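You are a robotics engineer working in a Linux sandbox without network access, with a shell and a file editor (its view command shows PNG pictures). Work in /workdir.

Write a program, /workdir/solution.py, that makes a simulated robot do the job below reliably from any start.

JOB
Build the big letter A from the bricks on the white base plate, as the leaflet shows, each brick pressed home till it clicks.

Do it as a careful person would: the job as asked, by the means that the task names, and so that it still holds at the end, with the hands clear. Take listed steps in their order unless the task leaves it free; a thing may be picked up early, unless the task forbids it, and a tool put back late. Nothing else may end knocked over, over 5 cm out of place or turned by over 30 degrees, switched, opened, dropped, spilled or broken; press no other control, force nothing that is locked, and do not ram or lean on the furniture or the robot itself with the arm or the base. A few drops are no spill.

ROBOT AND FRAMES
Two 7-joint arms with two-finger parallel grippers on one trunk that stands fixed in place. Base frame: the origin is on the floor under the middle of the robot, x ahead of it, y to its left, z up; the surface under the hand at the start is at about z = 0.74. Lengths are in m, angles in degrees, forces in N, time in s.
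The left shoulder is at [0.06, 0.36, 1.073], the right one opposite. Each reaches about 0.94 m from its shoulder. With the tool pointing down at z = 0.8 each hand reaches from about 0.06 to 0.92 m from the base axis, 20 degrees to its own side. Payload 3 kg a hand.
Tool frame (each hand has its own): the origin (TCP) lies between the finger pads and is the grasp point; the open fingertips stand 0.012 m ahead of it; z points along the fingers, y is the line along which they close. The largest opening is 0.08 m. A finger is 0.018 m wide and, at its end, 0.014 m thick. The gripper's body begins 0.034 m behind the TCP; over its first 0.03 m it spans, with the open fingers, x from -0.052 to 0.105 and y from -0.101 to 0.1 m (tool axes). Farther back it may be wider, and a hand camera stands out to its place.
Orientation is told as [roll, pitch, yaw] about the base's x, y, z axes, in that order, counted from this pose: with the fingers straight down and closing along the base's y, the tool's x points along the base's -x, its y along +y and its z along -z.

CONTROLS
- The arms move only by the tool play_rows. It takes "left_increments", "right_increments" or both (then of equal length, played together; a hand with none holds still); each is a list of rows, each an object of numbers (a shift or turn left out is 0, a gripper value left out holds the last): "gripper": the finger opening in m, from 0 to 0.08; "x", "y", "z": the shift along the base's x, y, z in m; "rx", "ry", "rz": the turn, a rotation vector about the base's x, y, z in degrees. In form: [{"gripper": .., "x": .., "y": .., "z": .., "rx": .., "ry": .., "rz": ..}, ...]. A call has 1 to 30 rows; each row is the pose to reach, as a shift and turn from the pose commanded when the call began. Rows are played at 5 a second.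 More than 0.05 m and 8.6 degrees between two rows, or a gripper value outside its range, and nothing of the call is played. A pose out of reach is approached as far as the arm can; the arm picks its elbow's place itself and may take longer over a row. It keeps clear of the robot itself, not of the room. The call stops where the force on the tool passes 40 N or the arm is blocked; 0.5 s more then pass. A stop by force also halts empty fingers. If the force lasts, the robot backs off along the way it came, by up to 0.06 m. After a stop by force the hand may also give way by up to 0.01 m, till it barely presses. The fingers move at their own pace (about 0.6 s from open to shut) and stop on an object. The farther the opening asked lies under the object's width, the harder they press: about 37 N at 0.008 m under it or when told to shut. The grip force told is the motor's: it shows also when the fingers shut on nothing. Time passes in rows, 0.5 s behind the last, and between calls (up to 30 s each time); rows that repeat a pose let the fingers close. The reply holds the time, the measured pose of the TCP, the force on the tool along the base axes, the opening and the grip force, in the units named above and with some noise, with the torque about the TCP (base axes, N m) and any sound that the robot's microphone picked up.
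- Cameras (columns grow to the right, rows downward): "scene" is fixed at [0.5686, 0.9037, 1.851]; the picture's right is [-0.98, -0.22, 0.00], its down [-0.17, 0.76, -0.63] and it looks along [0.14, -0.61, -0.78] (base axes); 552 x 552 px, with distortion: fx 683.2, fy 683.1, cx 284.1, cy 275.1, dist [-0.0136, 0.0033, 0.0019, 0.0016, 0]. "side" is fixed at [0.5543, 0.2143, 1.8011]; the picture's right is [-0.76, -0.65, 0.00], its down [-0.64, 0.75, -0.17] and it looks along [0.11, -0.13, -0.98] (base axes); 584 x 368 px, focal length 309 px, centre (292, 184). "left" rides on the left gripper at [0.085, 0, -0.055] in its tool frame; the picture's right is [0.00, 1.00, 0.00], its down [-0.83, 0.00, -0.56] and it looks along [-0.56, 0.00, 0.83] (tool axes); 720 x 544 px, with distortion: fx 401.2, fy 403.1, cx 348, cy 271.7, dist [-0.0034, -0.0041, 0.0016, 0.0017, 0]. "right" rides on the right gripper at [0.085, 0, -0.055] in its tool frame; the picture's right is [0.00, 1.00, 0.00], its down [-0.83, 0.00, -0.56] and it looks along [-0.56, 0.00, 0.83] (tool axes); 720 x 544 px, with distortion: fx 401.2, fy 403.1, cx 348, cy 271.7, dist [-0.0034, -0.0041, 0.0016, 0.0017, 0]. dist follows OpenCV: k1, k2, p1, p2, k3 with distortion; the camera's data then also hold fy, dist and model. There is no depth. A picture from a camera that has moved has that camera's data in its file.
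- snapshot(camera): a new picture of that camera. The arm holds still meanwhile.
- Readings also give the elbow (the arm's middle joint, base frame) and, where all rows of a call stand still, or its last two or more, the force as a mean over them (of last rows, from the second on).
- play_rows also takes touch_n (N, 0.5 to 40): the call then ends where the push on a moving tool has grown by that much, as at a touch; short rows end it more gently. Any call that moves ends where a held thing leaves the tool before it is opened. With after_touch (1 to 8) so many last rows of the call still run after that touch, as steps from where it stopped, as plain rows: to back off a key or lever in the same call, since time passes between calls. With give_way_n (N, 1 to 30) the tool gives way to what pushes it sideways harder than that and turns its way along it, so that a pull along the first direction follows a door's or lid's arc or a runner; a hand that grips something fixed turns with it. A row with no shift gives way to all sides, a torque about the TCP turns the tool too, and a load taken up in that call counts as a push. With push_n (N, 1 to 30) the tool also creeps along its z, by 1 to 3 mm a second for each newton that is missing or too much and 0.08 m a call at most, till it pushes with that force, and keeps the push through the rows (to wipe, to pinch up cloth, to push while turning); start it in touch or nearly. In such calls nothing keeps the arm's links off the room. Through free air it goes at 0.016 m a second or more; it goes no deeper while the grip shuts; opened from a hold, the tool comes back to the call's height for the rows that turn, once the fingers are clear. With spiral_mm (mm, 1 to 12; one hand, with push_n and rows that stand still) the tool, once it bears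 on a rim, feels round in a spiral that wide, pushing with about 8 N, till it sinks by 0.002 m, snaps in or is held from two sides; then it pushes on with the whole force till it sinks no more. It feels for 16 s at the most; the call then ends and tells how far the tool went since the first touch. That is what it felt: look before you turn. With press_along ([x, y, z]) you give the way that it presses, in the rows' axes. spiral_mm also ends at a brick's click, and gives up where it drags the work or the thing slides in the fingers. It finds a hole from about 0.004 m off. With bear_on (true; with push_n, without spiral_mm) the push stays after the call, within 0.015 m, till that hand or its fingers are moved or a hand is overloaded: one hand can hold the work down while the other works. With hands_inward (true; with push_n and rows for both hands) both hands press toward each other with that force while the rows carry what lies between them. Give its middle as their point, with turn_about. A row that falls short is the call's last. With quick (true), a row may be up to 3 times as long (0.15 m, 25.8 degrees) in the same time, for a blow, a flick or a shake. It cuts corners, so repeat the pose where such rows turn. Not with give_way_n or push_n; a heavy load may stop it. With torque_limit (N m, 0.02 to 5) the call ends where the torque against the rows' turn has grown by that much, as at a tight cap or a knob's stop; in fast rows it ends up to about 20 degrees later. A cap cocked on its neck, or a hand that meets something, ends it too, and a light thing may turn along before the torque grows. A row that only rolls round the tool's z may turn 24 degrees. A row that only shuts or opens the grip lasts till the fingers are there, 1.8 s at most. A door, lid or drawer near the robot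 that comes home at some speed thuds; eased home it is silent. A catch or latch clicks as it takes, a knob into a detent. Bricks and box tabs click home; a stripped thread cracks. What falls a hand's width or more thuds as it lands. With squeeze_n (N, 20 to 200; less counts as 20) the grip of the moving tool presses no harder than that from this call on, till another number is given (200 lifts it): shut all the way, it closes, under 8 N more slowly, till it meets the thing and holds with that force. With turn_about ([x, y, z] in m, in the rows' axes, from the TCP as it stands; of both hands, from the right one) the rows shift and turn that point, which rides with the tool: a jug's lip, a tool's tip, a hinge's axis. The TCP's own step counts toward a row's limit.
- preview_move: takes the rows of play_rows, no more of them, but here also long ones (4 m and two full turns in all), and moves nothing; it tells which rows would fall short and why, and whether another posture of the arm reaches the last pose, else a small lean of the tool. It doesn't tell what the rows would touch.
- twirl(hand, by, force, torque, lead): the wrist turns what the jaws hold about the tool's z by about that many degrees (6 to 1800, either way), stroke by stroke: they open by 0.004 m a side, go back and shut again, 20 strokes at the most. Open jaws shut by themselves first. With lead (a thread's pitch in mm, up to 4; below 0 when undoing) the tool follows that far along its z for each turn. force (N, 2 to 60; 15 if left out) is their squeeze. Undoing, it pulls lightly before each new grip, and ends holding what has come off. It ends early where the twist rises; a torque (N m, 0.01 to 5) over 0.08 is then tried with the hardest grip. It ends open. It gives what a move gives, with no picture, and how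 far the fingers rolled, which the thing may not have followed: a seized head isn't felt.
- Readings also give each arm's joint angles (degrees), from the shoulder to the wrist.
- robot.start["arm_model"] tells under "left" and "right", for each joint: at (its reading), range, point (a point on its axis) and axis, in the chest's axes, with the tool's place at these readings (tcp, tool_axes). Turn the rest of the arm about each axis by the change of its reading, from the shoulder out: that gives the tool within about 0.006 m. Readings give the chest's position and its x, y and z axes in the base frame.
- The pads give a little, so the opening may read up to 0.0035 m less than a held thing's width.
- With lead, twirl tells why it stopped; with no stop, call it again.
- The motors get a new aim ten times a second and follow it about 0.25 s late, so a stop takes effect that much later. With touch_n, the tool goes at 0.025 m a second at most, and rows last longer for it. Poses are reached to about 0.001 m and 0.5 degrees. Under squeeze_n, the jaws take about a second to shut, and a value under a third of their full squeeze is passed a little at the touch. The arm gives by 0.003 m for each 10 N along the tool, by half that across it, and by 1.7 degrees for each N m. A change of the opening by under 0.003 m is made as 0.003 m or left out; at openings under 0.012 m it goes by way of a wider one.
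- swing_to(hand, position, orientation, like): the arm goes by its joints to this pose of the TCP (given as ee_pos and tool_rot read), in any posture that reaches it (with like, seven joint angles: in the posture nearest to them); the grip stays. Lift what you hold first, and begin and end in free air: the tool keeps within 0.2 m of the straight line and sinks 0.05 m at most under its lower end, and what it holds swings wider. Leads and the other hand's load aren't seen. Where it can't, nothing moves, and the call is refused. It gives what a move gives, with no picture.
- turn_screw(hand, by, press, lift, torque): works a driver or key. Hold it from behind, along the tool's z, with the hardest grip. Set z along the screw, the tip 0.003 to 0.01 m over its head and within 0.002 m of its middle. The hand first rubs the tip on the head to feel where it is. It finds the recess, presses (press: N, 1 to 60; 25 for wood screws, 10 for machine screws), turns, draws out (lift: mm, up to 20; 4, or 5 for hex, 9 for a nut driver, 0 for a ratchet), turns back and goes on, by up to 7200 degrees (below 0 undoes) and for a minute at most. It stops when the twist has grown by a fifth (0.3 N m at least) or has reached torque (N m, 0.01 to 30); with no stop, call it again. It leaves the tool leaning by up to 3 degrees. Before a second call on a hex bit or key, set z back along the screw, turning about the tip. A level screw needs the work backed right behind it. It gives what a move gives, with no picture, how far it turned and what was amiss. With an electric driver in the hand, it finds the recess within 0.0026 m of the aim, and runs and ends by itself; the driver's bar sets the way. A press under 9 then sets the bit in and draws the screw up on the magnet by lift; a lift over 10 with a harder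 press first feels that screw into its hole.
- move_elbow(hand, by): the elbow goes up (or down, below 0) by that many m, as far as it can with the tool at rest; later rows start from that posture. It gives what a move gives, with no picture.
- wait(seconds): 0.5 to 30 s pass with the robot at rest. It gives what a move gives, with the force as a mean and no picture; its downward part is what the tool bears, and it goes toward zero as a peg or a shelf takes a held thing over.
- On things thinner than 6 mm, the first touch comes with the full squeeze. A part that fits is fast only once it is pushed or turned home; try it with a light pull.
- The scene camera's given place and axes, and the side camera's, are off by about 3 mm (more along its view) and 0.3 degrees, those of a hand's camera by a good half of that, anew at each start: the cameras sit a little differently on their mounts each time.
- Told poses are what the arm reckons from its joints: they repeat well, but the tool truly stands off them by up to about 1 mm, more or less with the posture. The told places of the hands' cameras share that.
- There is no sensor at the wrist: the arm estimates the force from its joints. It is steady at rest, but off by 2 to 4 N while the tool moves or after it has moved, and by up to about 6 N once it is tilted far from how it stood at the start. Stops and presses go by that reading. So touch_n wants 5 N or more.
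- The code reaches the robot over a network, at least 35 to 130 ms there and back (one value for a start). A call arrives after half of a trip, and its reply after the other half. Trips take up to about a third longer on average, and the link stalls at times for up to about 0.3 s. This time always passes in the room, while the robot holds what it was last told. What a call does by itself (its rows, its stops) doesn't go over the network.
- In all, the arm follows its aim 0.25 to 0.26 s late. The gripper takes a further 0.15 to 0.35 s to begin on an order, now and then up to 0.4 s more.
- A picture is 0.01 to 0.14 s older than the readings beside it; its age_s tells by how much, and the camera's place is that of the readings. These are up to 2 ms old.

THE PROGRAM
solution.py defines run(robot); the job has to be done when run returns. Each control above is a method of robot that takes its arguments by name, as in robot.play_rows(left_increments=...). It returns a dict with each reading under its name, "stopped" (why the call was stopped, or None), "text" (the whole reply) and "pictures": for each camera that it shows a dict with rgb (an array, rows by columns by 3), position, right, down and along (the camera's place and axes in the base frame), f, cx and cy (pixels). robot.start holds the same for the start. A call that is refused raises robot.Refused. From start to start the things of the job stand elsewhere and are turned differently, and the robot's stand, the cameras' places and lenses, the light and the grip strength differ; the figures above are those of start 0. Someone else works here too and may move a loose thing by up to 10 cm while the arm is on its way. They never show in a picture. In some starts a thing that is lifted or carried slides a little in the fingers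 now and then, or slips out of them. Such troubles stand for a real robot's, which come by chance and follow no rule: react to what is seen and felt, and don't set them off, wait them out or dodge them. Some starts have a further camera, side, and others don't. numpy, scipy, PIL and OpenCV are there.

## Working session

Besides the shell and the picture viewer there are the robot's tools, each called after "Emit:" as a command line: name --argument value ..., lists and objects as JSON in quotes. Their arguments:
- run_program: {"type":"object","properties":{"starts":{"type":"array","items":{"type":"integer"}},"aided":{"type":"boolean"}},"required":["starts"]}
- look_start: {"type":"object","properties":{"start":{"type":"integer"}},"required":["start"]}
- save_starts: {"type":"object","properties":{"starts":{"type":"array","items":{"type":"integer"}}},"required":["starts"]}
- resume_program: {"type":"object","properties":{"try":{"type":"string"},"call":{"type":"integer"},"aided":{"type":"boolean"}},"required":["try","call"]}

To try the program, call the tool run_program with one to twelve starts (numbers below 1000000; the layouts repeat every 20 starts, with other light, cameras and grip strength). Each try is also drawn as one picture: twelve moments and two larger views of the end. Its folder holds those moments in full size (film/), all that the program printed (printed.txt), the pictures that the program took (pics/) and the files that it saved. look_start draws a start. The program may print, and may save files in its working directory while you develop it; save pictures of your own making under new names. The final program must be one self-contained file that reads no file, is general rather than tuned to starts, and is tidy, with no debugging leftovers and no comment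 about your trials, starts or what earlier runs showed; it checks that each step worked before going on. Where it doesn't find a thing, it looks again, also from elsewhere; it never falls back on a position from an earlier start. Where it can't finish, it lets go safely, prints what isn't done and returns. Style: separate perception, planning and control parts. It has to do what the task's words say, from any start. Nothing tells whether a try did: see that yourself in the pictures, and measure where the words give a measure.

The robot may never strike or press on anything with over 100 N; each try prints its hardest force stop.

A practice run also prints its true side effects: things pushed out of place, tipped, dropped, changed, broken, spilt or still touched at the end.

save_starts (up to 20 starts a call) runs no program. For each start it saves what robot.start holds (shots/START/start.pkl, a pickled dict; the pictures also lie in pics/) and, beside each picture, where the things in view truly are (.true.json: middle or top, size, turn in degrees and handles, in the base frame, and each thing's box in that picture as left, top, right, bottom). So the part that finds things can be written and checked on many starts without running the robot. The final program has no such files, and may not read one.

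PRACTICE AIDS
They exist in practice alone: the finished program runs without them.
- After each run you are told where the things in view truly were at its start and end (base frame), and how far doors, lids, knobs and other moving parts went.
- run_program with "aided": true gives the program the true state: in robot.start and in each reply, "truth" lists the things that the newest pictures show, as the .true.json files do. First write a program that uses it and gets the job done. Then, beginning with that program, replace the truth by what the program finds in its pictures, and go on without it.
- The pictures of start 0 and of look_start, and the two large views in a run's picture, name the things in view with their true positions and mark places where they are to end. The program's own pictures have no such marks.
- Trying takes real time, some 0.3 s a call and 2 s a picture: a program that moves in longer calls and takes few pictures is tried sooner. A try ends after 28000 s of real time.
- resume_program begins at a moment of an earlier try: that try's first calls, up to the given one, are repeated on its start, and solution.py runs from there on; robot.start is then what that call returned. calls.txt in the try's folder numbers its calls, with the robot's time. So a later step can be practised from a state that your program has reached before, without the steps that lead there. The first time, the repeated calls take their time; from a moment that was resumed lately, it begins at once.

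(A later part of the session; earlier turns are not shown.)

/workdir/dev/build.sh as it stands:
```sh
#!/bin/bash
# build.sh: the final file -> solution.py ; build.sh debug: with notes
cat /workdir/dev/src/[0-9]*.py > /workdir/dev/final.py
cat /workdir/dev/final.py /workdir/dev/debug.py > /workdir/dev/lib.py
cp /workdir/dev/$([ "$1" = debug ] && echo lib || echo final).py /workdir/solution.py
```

```bash
cd /workdir; bash dev/build.sh; grep -h -A3 SPOILT runs/028_*/notes.txt | grep "SPOILT\|follow" | cut -c1-60 | paste - - | head -30; awk '/DROPPED pink sl/{f=1} f' runs/028_start69/notes.txt | grep -v "^    \(set_on\|press_on\)" | cut -c1-240 | head -80
```

```text
[24] SPOILT [53. 49.  0.] 0	[27]     follow None None None
[125] SPOILT [20. 20.  0.] 0	[128]     follow None None None
[204] SPOILT [-57.  -3.   0.] 0	[207]     follow None None None
[347] SPOILT [-2. 16.  0.] 0	[350]     follow None None None
[480] SPOILT [30. -0.  0.] 17	[483]     follow None None None
[558] SPOILT [ 82. -42.   0.] 0	[561]     follow None None None
[55] SPOILT [48.  1.  0.] 0	[58]     follow None None None
[153] SPOILT [ 27. -23.   0.] -1	[156]     follow None None None
[231] SPOILT [59.  6.  0.] 0	[234]     follow None None None
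[359] SPOILT [-23.  24.   0.] 15	[362]     follow None None None
[487] SPOILT [ -8. -27.   0.] 0	[490]     follow None None None
[628] SPOILT [68.  9.  0.] 0	[24] SPOILT [26. 49.  0.] -18
[27]     follow None None None	[119] SPOILT [ 48. -33.   0.] 0
[122]     follow None None None	[230] SPOILT [ -1. -80.   0.] -12
[233]     follow None None None	[361] SPOILT [  7. -32.   0.] 0
[364]     follow None None None	[504] SPOILT [-24.   3.   0.] -16
[507]     follow None None None	[25] SPOILT [-7. 88.  0.] 0
[47]     follow None None None	[120] SPOILT [19.  2.  0.] 0
[123]     follow None None None	[206] SPOILT [-59. -24.   0.] -1
[209]     follow None None None	[390] SPOILT [28.  6.  0.] 17
[393]     follow None None None	[570] SPOILT [-89.  31.   0.] -8
[573]     follow None None None	
[565] DROPPED pink sloped 2x2 brick in ['move', 'outer', 'play'] row 4/4 at [0.6541, 0.0214, 0.9244]
[568]     STOP ['play', 'move', 'set_on'] the held thing left the tool
[568] SETBACK the pink sloped 2x2 brick slipped out of the fingers
[568]     search pink sloped 2x2 ['recover', 'persist']
[571]     view left [0.59 0.02 1.04] for ['survey', 'search', 'recover'] missing ['pinksloped 2x2']
[571]     find_build 0.88 1417 [ 1.7 -0.3 -0.2]
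[571]     found [(array([0.667, 0.229, 0.753]), array([0.01, 0.02, 1.  ])), (array([0.882, 0.097, 0.763]), array([-0.44,  0.55,  0.71]))]
[579] pink sloped 2x2 brick: left BUILD cost 0.5 open 0.056 hold [-2.  0. 18.] from [0.666 0.231 0.762] tilt 1 to [0.657 0.022 0.917] tilt 0
[585]     follow 0.8 556 [-1.8  0.6  0.2]
[586]     short 15.1 0.9 left [24.9, 31.7, 5.9, 93.6, -4.5, 54.7, -114.0] ['set_on', 'build_in', 'work_on']
[586] SETBACK the left arm was held up: it fell short
[589]     short 14.9 0.9 left [24.1, 28.5, 6.8, 91.5, -3.8, 60.7, -114.5] ['rise', 'withdraw', 'back_off']
[589] SETBACK the left arm was held up: it fell short
[592]     view left [0.5  0.27 1.08] for ['survey', 'back_off', 'persist'] missing ['pinksloped 2x2']
[592]     find_build 0.92 948 [ 0.3 -0.5  0.8]
[595]     view right [ 0.5  -0.27  1.08] for ['survey', 'back_off', 'persist'] missing ['pinksloped 2x2']
[595]     find_build 0.92 708 [-0.7 -1.1 -0.7]
[611] pink sloped 2x2 brick: left BUILD cost 0.5 open 0.056 hold [-2.  0. 18.] from [0.549 0.315 0.762] tilt 0 to [0.656 0.02  0.917] tilt 0
[617]     follow 0.79 567 [ 0.   1.3 -0.1]
[618]     short 15.8 0.7 left [23.9, 31.7, 7.1, 93.5, -5.0, 54.8, -113.2] ['set_on', 'build_in', 'work_on']
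[618] SETBACK the left arm was held up: it fell short
[621]     short 15.6 0.9 left [23.2, 28.8, 8.0, 91.2, -4.2, 60.6, -113.9] ['rise', 'withdraw', 'back_off']
[621] SETBACK the left arm was held up: it fell short
[624]     view left [0.5  0.27 1.08] for ['survey', 'back_off', 'persist'] missing ['pinksloped 2x2']
[624]     find_build 0.91 925 [ 0.4 -0.2  1.3]
[627]     view right [ 0.5  -0.27  1.08] for ['survey', 'back_off', 'persist'] missing ['pinksloped 2x2']
[627]     find_build 0.93 702 [-0.2 -0.8 -1. ]
[643] pink sloped 2x2 brick: left BUILD cost 0.6 open 0.056 hold [-2.  0. 18.] from [0.549 0.314 0.762] tilt 0 to [0.656 0.02  0.917] tilt 0
[649] SETBACK the pink sloped 2x2 brick can't be made out in the fingers
[664] pink sloped 2x2 brick: left BUILD cost 0.6 open 0.056 hold [-2.  0. 18.] from [0.566 0.121 0.757] tilt 1 to [0.656 0.02  0.917] tilt 0
[670]     follow 0.81 581 [-0.3  0.6 -0.5]
[671]     short 16.4 0.7 left [21.1, 32.2, 10.5, 93.0, -7.3, 55.5, -111.8] ['set_on', 'build_in', 'work_on']
[671] SETBACK the left arm was held up: it fell short
[674]     short 16.4 0.9 left [20.3, 29.3, 11.5, 90.8, -6.2, 61.0, -112.7] ['rise', 'withdraw', 'back_off']
[674] SETBACK the left arm was held up: it fell short
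[677]     view left [0.5  0.27 1.08] for ['survey', 'back_off', 'persist'] missing ['pinksloped 2x2']
[677]     find_build 0.9 917 [0.7 0.9 1.3]
[680]     view right [ 0.5  -0.27  1.08] for ['survey', 'back_off', 'persist'] missing ['pinksloped 2x2']
[680]     find_build 0.93 714 [-0.6 -1.3 -0.8]
[696] pink sloped 2x2 brick: left BUILD cost 0.9 open 0.056 hold [-2.  0. 18.] from [0.548 0.315 0.761] tilt 4 to [0.656 0.02  0.917] tilt 1
[702]     SLID 2.3 [-0.4  0.1 -1.2] [ 0.1 -3.1 -0.2]
[702]     follow 0.79 567 [0.  1.2 0.2]
[703]     short 14.8 0.8 left [19.9, 31.8, 12.5, 94.3, -12.3, 53.7, -108.6] ['set_on', 'build_in', 'work_on']
[703] SETBACK the left arm was held up: it fell short
[706]     short 14.8 1.0 left [18.9, 28.7, 13.7, 92.1, -10.8, 59.9, -110.0] ['rise', 'withdraw', 'back_off']
[706] SETBACK the left arm was held up: it fell short
[709]     view left [0.5  0.27 1.08] for ['survey', 'back_off', 'persist'] missing ['pinksloped 2x2']
[709]     find_build 0.9 915 [0.3 0.1 0.8]
[712]     view right [ 0.5  -0.27  1.08] for ['survey', 'back_off', 'persist'] missing ['pinksloped 2x2']
[712]     find_build 0.92 706 [-0.1 -1.1 -1.1]
[728] pink sloped 2x2 brick: left BUILD cost 0.6 open 0.056 hold [-2.  0. 18.] from [0.548 0.315 0.762] tilt 0 to [0.657 0.02  0.917] tilt 1
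[734]     follow 0.78 562 [-0.2  1.3  0. ]
[735]     short 15.3 0.9 left [13.7, 33.4, 19.6, 92.7, -14.0, 56.3, -107.8] ['set_on', 'build_in', 'work_on']
[735] SETBACK the left arm was held up: it fell short
[738]     short 15.5 1.0 left [12.8, 30.6, 20.8, 90.2, -12.2, 62.3, -109.1] ['rise', 'withdraw', 'back_off']
[738] SETBACK the left arm was held up: it fell short
[741]     view left [0.5  0.27 1.08] for ['survey', 'back_off', 'persist'] missing ['pinksloped 2x2']
[741]     find_build 0.9 914 [ 0.4 -0.1  1.4]
[744]     view right [ 0.5  -0.27  1.08] for ['survey', 'back_off', 'persist'] missing ['pinksloped 2x2']
[744]     find_build 0.93 710 [-0.5 -1.  -1.1]
[760] pink sloped 2x2 brick: left BUILD cost 0.9 open 0.056 hold [-2.  0. 18.] from [0.548 0.315 0.761] tilt 4 to [0.656 0.02  0.917] tilt 1
[766]     SLID 2.4 [-0.1  0.1 -1.4] [-0.  -3.2 -0.3]
[766]     follow 0.8 583 [ 0.2  0.9 -0.4]
[767]     short 15.5 1.0 left [11.2, 33.8, 23.3, 93.4, -20.1, 55.6, -104.3] ['set_on', 'build_in', 'work_on']
[767] SETBACK the left arm was held up: it fell short
[769]     heard pop, pop, click, click, pop, pop, click, pop in ['play', 'move', 'travel']
[769]     STOP ['play', 'move', 'travel'] stopped in row 15 (left hand): the force on the tool passed its limit at 56 N (the readings are from
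[769] SETBACK the left arm was held up: stopped in row 15 (left hand): the force on the tool passed its limit at 56 N (the readings are from after the stop); the commanded pose is now the measured one
```

```bash
cd /workdir; awk '/DROPPED pink sl/{f=1} f' runs/028_start66/notes.txt | grep -v "^    \(set_on\|press_on\)" | cut -c1-220 | head -70;  awk '/DROPPED pink sl/{f=1} f' runs/028_start71/notes.txt | cut -c1-220 | head -16; grep -B7 -A8 "can't be built in as" runs/028_start71/notes.txt | cut -c1-240
```

```text
[532] DROPPED pink sloped 2x2 brick in ['move', 'outer', 'play'] row 16/22 at [0.6064, 0.111, 0.949]
[535]     STOP ['play', 'move', 'travel'] the held thing left the tool
[535] SETBACK the pink sloped 2x2 brick slipped out of the fingers
[535]     search pink sloped 2x2 ['recover', 'persist']
[538]     view left [0.55 0.11 1.04] for ['survey', 'search', 'recover'] missing ['pinksloped 2x2']
[538]     find_build 0.94 1154 [ 0.8 -0.3  0.4]
[538]     found [(array([0.741, 0.215, 0.755]), array([0., 0., 1.])), (array([0.645, 0.105, 0.756]), array([-0.69, -0.27, -0.67]))]
[538]     search pink sloped 2x2 ['approach', 'work_on']
[541]     view left [0.5  0.27 1.08] for ['survey', 'search', 'approach'] missing ['pinksloped 2x2']
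[541]     find_build 0.88 672 [-0.3 -0.1 -0.5]
[541]     found [(array([0.643, 0.109, 0.754]), array([-0.51,  0.09, -0.86])), (array([0.741, 0.215, 0.755]), array([ 0., -0.,  1.]))]
[541] SETBACK no way was found to take a pink sloped 2x2 brick
[541]     search pink sloped 2x2 ['approach', 'work_on']
[544]     view left [0.5  0.27 1.08] for ['survey', 'search', 'approach'] missing ['pinksloped 2x2']
[544]     find_build 0.88 667 [-0.1 -0.2 -0.2]
[544]     found [(array([0.643, 0.109, 0.754]), array([-0.56, -0.09, -0.82])), (array([0.74 , 0.215, 0.755]), array([ 0., -0.,  1.]))]
[544] SETBACK no way was found to take a pink sloped 2x2 brick
[544]     search pink sloped 2x2 ['approach', 'work_on']
[547]     view left [0.5  0.27 1.08] for ['survey', 'search', 'approach'] missing ['pinksloped 2x2']
[547]     find_build 0.88 670 [-0.1  0.1  0.1]
[547]     found [(array([0.644, 0.108, 0.752]), array([-0.56,  0.04, -0.83])), (array([0.74 , 0.215, 0.755]), array([-0., -0.,  1.]))]
[547] SETBACK no way was found to take a pink sloped 2x2 brick
[547]     search pink sloped 2x2 ['approach', 'work_on']
[550]     view left [0.5  0.27 1.08] for ['survey', 'search', 'approach'] missing ['pinksloped 2x2']
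[550]     find_build 0.88 673 [0.4 0.1 0.2]
[550]     found [(array([0.644, 0.109, 0.754]), array([-0.56, -0.11, -0.82])), (array([0.741, 0.215, 0.754]), array([ 0., -0.,  1.]))]
[550] SETBACK no way was found to take a pink sloped 2x2 brick
[550]     search pink sloped 2x2 ['approach', 'work_on']
[553]     view left [0.5  0.27 1.08] for ['survey', 'search', 'approach'] missing ['pinksloped 2x2']
[553]     find_build 0.88 673 [-0.   0.1  0.1]
[553]     found [(array([0.642, 0.109, 0.755]), array([-0.49,  0.09, -0.87])), (array([0.741, 0.215, 0.754]), array([ 0., -0.,  1.]))]
[553] SETBACK no way was found to take a pink sloped 2x2 brick
[562] pink sloped 2x2 brick: left LAY cost 4.5 open 0.056 hold [-10.   0.   6.] from [0.649 0.114 0.759] tilt 8 to [0.657 0.275 0.763] tilt 36 up [-0.  0. -1.]
[579] pink sloped 2x2 brick: left BUILD cost 1.3 open 0.056 hold [-2.  0. 18.] from [0.741 0.217 0.763] tilt 1 to [0.625 0.045 0.918] tilt 0
[585]     follow 0.92 747 [-0.1  0.5  0.1]
[590]     heard click in ['play', 'press', 'set_on']
[591]     set_on (0, 0) height 0.6 squeeze 40.9
[594]     follow 0.91 805 [0.1 0.5 0.4]
[606] pink sloped 2x2 brick: left LAY cost 8.2 open 0.056 hold [-10.   0.   6.] from [0.646 0.266 0.762] tilt 50 to [0.642 0.275 0.769] tilt 39 up [-0.8  0.   0.6]
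[625] pink sloped 2x2 brick: left BUILD cost 0.8 open 0.056 hold [-2.  0. 18.] from [0.642 0.275 0.762] tilt 3 to [0.652 0.037 0.918] tilt 0
[628] SPOILT [68.  9.  0.] 0
[631] SETBACK the pink sloped 2x2 brick can't be made out in the fingers
[633]     STOP ['play', 'move', 'travel'] stopped in row 12 (left hand): the force on the tool passed its limit at 40 N (the readings are from
[633] SETBACK the left arm was held up: stopped in row 12 (left hand): the force on the tool passed its limit at 40 N (the readings are from after the stop); the commanded pose is now the measured one
[641]     view left [0.5  0.27 1.08] for ['survey', 'back_off', 'persist'] missing ['pinksloped 2x2']
[641]     find_build 0.87 1144 [-67.7  -8.6  -0.3]
[644]     view right [ 0.5  -0.27  1.08] for ['survey', 'back_off', 'persist'] missing ['pinksloped 2x2']
[644]     find_build 0.95 723 [ 0.1 -0.8  1.3]
[660] pink sloped 2x2 brick: left BUILD cost 0.8 open 0.056 hold [-2.  0. 18.] from [0.602 0.27  0.762] tilt 3 to [0.652 0.037 0.919] tilt 0
[666]     SLID 2.5 [-0.7  0.  -1.3] [ 0.2 -3.3  0.3]
[666]     follow 0.87 709 [-0.3  0.3 -1.5]
[670]     heard click in ['play', 'press', 'set_on']
[671]     set_on (0, 0) height 0.3 squeeze 40.8
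[674]     follow 0.89 784 [0.1 0.5 0.2]
[628] DROPPED pink sloped 2x2 brick in ['move', 'outer', 'play'] row 10/12 at [0.6421, 0.0953, 0.949]
[631]     STOP ['play', 'move', 'travel'] the held thing left the tool
[631] SETBACK the pink sloped 2x2 brick slipped out of the fingers
[631]     search pink sloped 2x2 ['recover', 'persist']
[634]     view left [0.58 0.1  1.04] for ['survey', 'search', 'recover'] missing ['pinksloped 2x2']
[634]     find_build 0.84 1226 [ 2.1 -0.3  1.6]
[634]     found [(array([0.739, 0.239, 0.755]), array([ 0.02, -0.01,  1.  ])), (array([0.636, 0.112, 0.761]), array([-0.77,  0.3 , -0.56]))]
[642] pink sloped 2x2 brick: left LAY cost 2.3 open 0.056 hold [ 0.  0. 14.] from [0.741 0.24  0.759] tilt 1 to [0.671 0.234 0.759] tilt 0 up [0. 0. 1.]
[659] pink sloped 2x2 brick: left BUILD cost 1.3 open 0.056 hold [-2.  0. 18.] from [0.673 0.233 0.763] tilt 1 to [0.674 0.005 0.918] tilt 0
[665]     follow 0.95 932 [0.2 0.7 0.2]
    set_on   [ 0.3  0.1 -2.2] [ 1.4 -0.7  8.3] 
[670]     heard click in ['play', 'press', 'set_on']
    set_on   [ 0.1 -0.1 -3.4] [ 1.1 -1.6 15.6] 
    set_on   [ 0.1 -0.1 -3.4] [-0.2 -0.6  0.5] 
[671]     set_on (0, 0) height -0.1 squeeze 23.0
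[674]     follow 0.95 1037 [ 0.3 -0.1  0.2]
[10]     find_build 1.0 858 [2.9 0.4 3. ]
[10]     leaflet False
[13]     view left [0.68 0.09 1.04] for ['survey', 'take_stock', 'persist'] missing []
[13]     find_build 1.0 903 [-0.  -0.2 -0.1]
[13]     leaflet [0.866 0.002]
[22] blue 2x3 brick: right BUILD cost 0.2 open 0.056 hold [ 0.  0. 18.] from [ 0.613 -0.329  0.762] tilt 0 to [ 0.729 -0.01   0.765] tilt 0
[25] SPOILT [-7. 88.  0.] 0
[25] SETBACK the blue 2x3 brick can't be built in as it is held
[41] blue 2x3 brick: left BUILD cost 0.2 open 0.056 hold [ 0.  0. 18.] from [0.61  0.352 0.763] tilt 0 to [0.722 0.078 0.765] tilt 0
[47]     follow None None None
[50]     view left [0.59 0.1  1.04] for ['survey', 'find_plate', 'hover'] missing ['blue2x3']
[50]     find_build 1.0 812 [  7.3 -87.9   0.2]
[53]     follow 0.99 782 [ 0.6  0.7 -0.8]
    set_on   [ 0.1 -0.2 -0.1] [-1.1  0.3 15.7] 
[58]     heard click in ['play', 'press', 'set_on']
    set_on   [ 0.3  0.  -2.7] [ 0.3  0.4 13.2] 
```

```bash
cd /workdir && ls && ls runs | tail -8 && wc -l dev/src/*.py && cat dev/src/60_job.py
```

```text
dev
pics
runs
shots
solution.py
start0
027_start61
027_start62
027_start65
027_start67
028_start64
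028_start66
028_start69
028_start71
   18 dev/src/00_head.py
  227 dev/src/10_geo.py
  244 dev/src/20_view.py
  381 dev/src/30_find.py
  306 dev/src/40_plan.py
  156 dev/src/50_arm.py
  403 dev/src/60_job.py
 1735 total


# ============================================================ the job

LOOKOUTS = [(0.50, 0.27), (0.62, 0.20), (0.44, 0.40), (0.50, 0.0), (0.66, 0.38), (0.38, 0.14), (0.70, 0.04)]
HOVER_HEIGHT = 0.04
ATTEMPTS = 14           # tries at one place in the letter
PROBES = [(0, 0), (0, 0), (-0.4, 0), (0.4, 0), (0, -0.4), (0, 0.4), (-0.8, 0)]    # mm off the aim, try by try
SIGHT_BIAS = 0.0002     # by which a seat looks nearer to the camera than the held brick does
HOME = 0.002            # a brick that is higher than this over its seat hasn't gone down its studs
STUD_FORCE = 3.3        # about what it takes to press one stud home
MOST_HOLD_UPS = 5


class Impasse(Exception):
    """The job can't be finished."""


class Builder:
    def __init__(self, robot):
        self.arms = [Arm(robot, "left"), Arm(robot, "right")]
        self.scene = Scene()
        self.hold_ups = 0
        self.failed = []        # the plans that came to nothing since a brick was last taken
        self.silent = []        # the bricks that went down without a click

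    # ---- getting about

    def park(self, arm):
        """Take a hand out to its side, and undo there what the arm's joints have wandered."""
        way = self.way_to(arm, parking(arm))
        by_rows = not arm.is_wound() or arm.can_move(*way)
        if by_rows:
            arm.move(*way)
        else:
            arm.rise(max(way[-1][2, 3] - arm.pose[2, 3], 0))
        if arm.is_wound() or not by_rows:
            arm.swing_to(parking(arm), PARKED_POSTURE)

    def unwind(self):
        for arm in self.arms:
            if arm.is_wound() and not arm.held:
                with contextlib.suppress(Setback):
                    self.park(arm)

    def make_room(self, arm, *goals):
        """Park the other hand unless it is up in the air and far enough from where this one goes."""
        other = self.arms[arm is self.arms[0]]
        clear = min(0.6, 0.42 + max(other.outward * T[1, 3] for T in goals))
        if other.outward * other.pose[1, 3] < clear or other.pose[2, 3] < 0.95:
            self.park(other)

    def way_to(self, arm, goal):
        return route(arm, arm.aim, goal, self.scene.obstacles(), arm.held)

    def travel(self, arm, goal, opening=WIDE_OPEN):
        """Bring a hand somewhere over the table, with the other one out of the way."""
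        self.make_room(arm, goal)
        arm.move(*self.way_to(arm, goal), opening=None if arm.held else opening)

    def views(self, near=None):
        """Pictures from one place after another: first about a point, then all over the table."""
        places = [(arm, viewpoint(x, arm.outward * y)) for x, y in LOOKOUTS for arm in self.arms]
        if near is not None:
            arm = self.arms[int(near[1] < 0)]
            places = [(arm, viewpoint(np.clip(near[0] + dx, 0.35, 0.7), near[1] + dy, 1.04, 10))
                      for dx, dy in ((-0.06, 0), (0.02, 0.08), (0.02, -0.08))] + places
        for arm, place in places:
            self.unwind()
            self.make_room(arm, place)
            if arm.can_move(*self.way_to(arm, place)):
                self.travel(arm, place)
                yield arm.past_load(arm.look())

    def survey(self, enough, near=None, most=None):
        """Look at the table till enough is known, in so many pictures at most; says whether it is."""
        views = itertools.islice(self.views(near), most)
        while not enough() and (view := next(views, None)):
            self.scene.see_trays(view)
            self.scene.find_build(view)
            self.scene.see_leaflet(view)
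            self.scene.see_bricks(view)
        return enough()

    def search(self, kind, near=None):
        """Look for a brick that isn't where it was, at last also as one that may have fallen over."""
        scene, looks = self.scene, itertools.count()

        def found():
            if next(looks) == 2:
                scene.tumbled.add(kind)
            return scene.surplus(kind) == 0

        self.survey(found, near)

    # ---- taking a brick

    def choose(self, slot):
        """The best plan for a place in the letter that hasn't failed and that the arm can truly follow, or None."""
        plans = Planner(self.arms, self.scene, slot).plans()
        untried = (plan for plan in plans if not any(plan.resembles(other, 0.006, 12) for other in self.failed))
        for plan in itertools.islice(untried, 30):
            arm, hold, obstacles = plan.arm, plan.grasp.hold, self.scene.obstacles(plan.brick)
            onward = route(arm, plan.pick, plan.goal @ hold, obstacles, Brick(plan.brick.kind, inverse(hold)))
            self.make_room(arm, plan.pick, onward[-1])
            if arm.can_move(*route(arm, arm.aim, plan.pick, obstacles), *onward):
                return plan
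        return None

    def close_in(self, plan, first):
        """Go for a plan's brick, first part of the way, then to just over it, and look; says whether it is there."""
        arm, brick, scene = plan.arm, plan.brick, self.scene
        obstacles = Solids(scene.obstacles())
        place = sighting(arm, plan.pick, obstacles) if first else shifted(plan.pick, 0.032 * Z)
        if first and not arm.can_move(*self.way_to(arm, place)):
            return False
        if opening_for(place, WIDE_OPEN, obstacles, [0]):
            self.travel(arm, place, WIDE_OPEN if first else max(plan.opening, 0.06))
        else:
            arm.grip(plan.opening)
            self.travel(arm, place, plan.opening)
        known = scene.surplus(brick.kind)
        scene.see_bricks(arm.look())
        if first and brick in scene.loose and len(self.failed) < 3:     # its edges weren't made out
            scene.loose.remove(brick)
        if scene.surplus(brick.kind) >= known:
            return True
        self.search(brick.kind, brick.middle)
        return False

    def approach(self, slot):
        """Bring the open hand just over a brick, and return a plan for it that has stood through two looks."""
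        scene, looks, last = self.scene, 0, None
        self.unwind()
        for _ in range(8):
            plan = self.choose(slot)
            if plan is None:
                self.failed, scene.felt = [], []
                scene.loose = [brick for brick in scene.loose if brick.kind != slot.kind]
                self.search(slot.kind)
                raise Setback(f"no way was found to take a {slot.name}")
            if looks and not plan.resembles(last, 0.03, 30):
                looks, self.failed = 0, self.failed + [last]
            self.failed.append(plan)    # unless it goes well
            if looks == 2:
                return plan
            if self.close_in(plan, first=not looks):
                looks, last = looks + 1, self.failed.pop()
            else:
                looks = 0
        raise Setback(f"no {slot.name} could be seen well enough")

    def pick(self, plan):
        arm, brick, tool = plan.arm, plan.brick, plan.pick
        arm.move(shifted(tool, 0.028 * Z), opening=plan.opening)
        if abs(arm.opening - plan.opening) > 0.002:
            arm.grip(plan.opening)
        arm.feel_down(tool, 8, 0.005)
        if arm.pose[2, 3] - tool[2, 3] > 0.003:
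            self.scene.felt += under_fingertips(arm.pose, arm.opening)
            raise Setback(f"the fingers met something over the {brick.name}")
        arm.grip(0.0)
        if abs(arm.opening + 0.001 - plan.grasp.width) > 0.003 or arm.squeeze < 8:
            arm.release(plan.opening)
            arm.rise(0.04)
            raise Setback(f"the fingers didn't close on the {brick.name} as planned")
        self.scene.loose.remove(brick)
        self.failed, self.scene.felt = [], []
        held = brick.carried(inverse(arm.pose))
        arm.held = held.carried(pose(-(held.pose @ plan.grasp.hold)[1, 3] * Y))    # the fingers centre it

    def measure_held(self, arm, view):
        """Update the held brick's pose from a picture."""
        held = fit_held(view.without(brick.box for brick in self.scene.structure()), arm.held)
        if held is None:
            raise Setback(f"the {arm.held.name} can't be made out in the fingers")
        arm.held = held

    # ---- leaving a brick

    def lay_down(self, arm, goal):
        """Set the held brick down at a pose and let it go."""
        self.travel(arm, shifted(goal @ inverse(arm.held.pose), 0.03 * Z))
        arm.held = fit_held(arm.look(), arm.held) or arm.held
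        tool = goal @ inverse(arm.held.pose)
        arm.move(shifted(tool, 0.01 * Z))
        arm.feel_down(shifted(tool, -0.004 * Z), 5, 0.002)
        self.let_go(arm)

    def let_go(self, arm):
        laid = arm.held.carried(arm.pose)
        self.scene.loose.append(laid)
        if tilt_of(laid.pose) > 10:
            self.scene.tumbled.add(laid.kind)
        arm.release(arm.opening + 0.013)
        arm.rise(0.05)
        return laid

    def put_down(self, arm):
        """Free a hand of its brick."""
        for goal in ways_to_put_down(arm, self.scene):
            self.make_room(arm, goal)
            if arm.can_move(*self.way_to(arm, goal @ inverse(arm.held.pose))):
                return self.lay_down(arm, goal)
        raise Setback(f"no place was found to leave the {arm.held.name}")

    # ---- building a brick in

    def seat_pose(self, arm, slot):
        """The tool's pose at which the held brick sits in its place."""
        goals = [slot.carried(self.scene.plate).pose @ half for half in slot.shape.turns]
        for goal in leavings(arm, goals, Solids(self.scene.obstacles())):
            seat = goal @ inverse(arm.held.pose)
            self.make_room(arm, seat)
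            if angle_between(seat, arm.pose) < 5 or arm.can_move(*self.way_to(arm, seat)):
                return seat
        raise Setback(f"the {slot.name} can't be built in as it is held")

    def find_plate(self):
        scene, before = self.scene, self.scene.plate
        if not self.survey(lambda: scene.plate is not before, before[:3, 3]):
            raise Setback("the plate can't be found")

    def hover(self, arm, slot):
        """Hold the brick over its place, a long one to the side of it, and measure both in one picture."""
        for _ in range(3):
            seat = self.seat_pose(arm, slot)
            aside = seat[:3, 1] * np.sign(seat[:3, 1] @ (arm.shoulder - seat[:3, 3]))
            self.travel(arm, shifted(seat, HOVER_HEIGHT * Z + 0.045 * aside * (slot.shape in (MIDDLE, LONG))))
            view = arm.look()
            self.measure_held(arm, view)
            if self.scene.follow_build(arm.past_load(view)):
                return
            self.find_plate()
        raise Setback("the plate doesn't look right from near by")

    def set_on(self, arm, slot, probe):
        """Lower the held brick onto its studs, with a last look just over them, and press as hard as
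        the grip allows. Returns how high over its seat it then is."""
        seat = self.seat_pose(arm, slot)
        spare = 0.0015 * slot.carried(self.scene.plate).pose[:3, 0] * slot.shape.sloped
        arm.move(shifted(seat, 0.028 * Z + spare), shifted(seat, 0.008 * Z + spare))
        view = arm.look()
        self.measure_held(arm, view)
        fit = fit_build(arm.past_load(view), self.scene.built, self.scene.plate, 0.002)
        if fit and fit.hit.sum() > 220:     # a long brick hides too much of the model from here
            self.scene.plate = blend(self.scene.plate, fit.pose, 0.7)
        seat = self.seat_pose(arm, slot) @ pose((probe[0] / 1000 - SIGHT_BIAS, probe[1] / 1000, 0))
        arm.move(shifted(seat, 0.006 * Z))
        force = STUD_FORCE * len(np.vstack(supports(slot)))
        arm.press(shifted(seat, 0.0033 * Z), force, min(0.85 * arm.squeeze, force + 12))
        return arm.pose[2, 3] - seat[2, 3]

    def is_caught(self, arm):
        """Try the held brick with a small lift: it is on its studs unless the model is seen to stay behind."""
        level, before = arm.aim, arm.past_load(arm.look())
        arm.rise(0.007)
        if stayed_behind(before, arm.past_load(arm.look()), self.scene.built, self.scene.plate):
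            return False
        arm.feel_down(shifted(level, -0.004 * Z), 6, 0.001)
        return True

    def press_on_top(self, arm, point, clicked):
        """Press on a point with the shut fingertips, less hard if the brick has clicked and is down.
        Returns how high over the point they stayed."""
        tool = poking(arm, point)
        if arm.opening > 0.005:
            arm.grip(0.0)
        arm.move(shifted(tool, 0.02 * Z), shifted(tool, 0.007 * Z))
        arm.feel_down(shifted(tool, -0.008 * Z), 6, 0.001)
        arm.press(arm.aim, 24, 18 if clicked and arm.pose[2, 3] - tool[2, 3] < HOME else HARDEST_PRESS)
        height = arm.pose[2, 3] - tool[2, 3]
        arm.rise(0.02)
        return height

    def press_home(self, arm, slot, clicks, height=np.inf):
        """Let go of a brick that is on its studs, and press on it, over each support in turn,
        till it is down and a click was heard since `clicks` were counted."""
        scene, laid = self.scene, self.let_go(arm)
        along = [studs[:, 0].mean() - 0.005 * slot.shape.sloped for studs in supports(slot)]
        points = apply(slot.carried(scene.plate).pose, grid(along, [0], [BRICK_H + STUD_H]))
        heights = [height if len(points) == 1 else np.inf] * len(points)
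        for i in list(range(len(points))) * 3:
            if arm.clicks > clicks and max(heights) < HOME:
                break
            heights[i] = self.press_on_top(arm, points[i], arm.clicks > clicks)
        if max(heights) > HOME:
            raise Setback(f"the {slot.name} didn't go down its studs")
        scene.loose.remove(laid)
        scene.built.append(slot)
        if arm.clicks == clicks:
            self.silent.append(slot)

    def build_in(self, arm, slot):
        """Get the held brick onto its studs, with a slightly different aim each time that it misses them."""
        for probe in PROBES:
            self.hover(arm, slot)
            clicks = arm.clicks
            height = self.set_on(arm, slot, probe)
            if height < HOME or self.is_caught(arm):
                return self.press_home(arm, slot, clicks, height)
        raise Setback(f"the {slot.name} doesn't find its studs")

    def confirm(self, arm, slot):
        """See the new brick in its place, from elsewhere if need be; else find where it has got to."""
        scene, view = self.scene, arm.look()
        if scene.shows_newest(view, scene.follow_build(view)):
            return
        for view in itertools.islice(self.views(scene.plate[:3, 3]), 5):
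            if scene.shows_newest(view, scene.find_build(view)):
                return
        scene.built.remove(slot)
        self.search(slot.kind, scene.plate[:3, 3])
        if scene.surplus(slot.kind) < 0:
            raise Impasse(f"a {slot.name} was pressed home, but isn't seen in its place")
        raise Setback(f"the {slot.name} came off again")

    # ---- the whole

    def recover(self):
        """Get both hands empty, and find a brick that has fallen."""
        for arm in self.arms:
            if arm.held and arm.opening < 0.012:
                kind, arm.held = arm.held.kind, None
                self.scene.tumbled.add(kind)
                self.search(kind, arm.pose[:3, 3])
            elif arm.held:
                self.put_down(arm)

    def back_off(self):
        """After a hold-up: both hands up and aside, and a new look at the table."""
        self.hold_ups += 1
        if self.hold_ups > MOST_HOLD_UPS:
            raise Impasse("the arms keep being held up")
        self.withdraw()
        self.survey(lambda: False, most=2)

    def withdraw(self):
        for arm in sorted(self.arms, key=lambda arm: -arm.pose[2, 3]):
            with contextlib.suppress(Setback):
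                arm.rise(np.clip(1.0 - arm.pose[2, 3], 0.01, 0.1))
                self.park(arm)

    def persist(self, step):
        """Repeat a step till it says that it is done, putting things in order after each setback."""
        trouble = None
        for _ in range(ATTEMPTS):
            try:
                if isinstance(trouble, HeldUp):
                    self.back_off()
                trouble = None
                self.recover()
                if step():
                    return
            except Setback as setback:
                print(f"Setback: {setback}.")
                trouble = setback
        raise Impasse(trouble or "no way was found to go on")

    def take_stock(self):
        scene = self.scene
        self.survey(lambda: scene.plate is not None and len(scene.trays) > 1 and not scene.missing())
        if scene.plate is None:
            raise Setback("the plate can't be found")
        self.survey(lambda: scene.leaflet is not None, scene.plate[:3, 3], most=3)
        return True

    def work_on(self, slot):
        """Build a brick into a place of the letter, or else move one as a step towards that; says which."""
        if slot in self.scene.built:
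            self.confirm(min(self.arms, key=lambda arm: distance(arm.pose, self.scene.plate)), slot)
            return True
        plan = self.approach(slot)
        self.pick(plan)
        if plan.brick.foot > TABLE_Z + PLATE_H and self.scene.on_model(plan.brick) and self.is_caught(plan.arm):
            if np.linalg.norm(plan.brick.middle - slot.carried(self.scene.plate).middle) > 0.007:
                self.let_go(plan.arm)
                raise Impasse(f"a {plan.brick.name} is stuck at a wrong place")
            self.press_home(plan.arm, slot, plan.arm.clicks)
        elif plan.final:
            self.build_in(plan.arm, slot)
        else:
            self.lay_down(plan.arm, plan.goal)
        return False

    def build(self):
        try:
            self.persist(self.take_stock)
            for slot in LETTER:
                self.persist(functools.partial(self.work_on, slot))
        except Impasse as impasse:
            print(f"Giving up: {impasse}.")
            with contextlib.suppress(Impasse):
                self.persist(lambda: True)
        self.withdraw()
        left = [slot.name for slot in LETTER if slot not in self.scene.built]
        print(f"Not built in: {', '.join(left)}." if left else "The letter A is built.")
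        if self.silent:
            print(f"Pressed down, but not heard to click: {', '.join(slot.name for slot in self.silent)}.")


def run(robot):
    Builder(robot).build()
```

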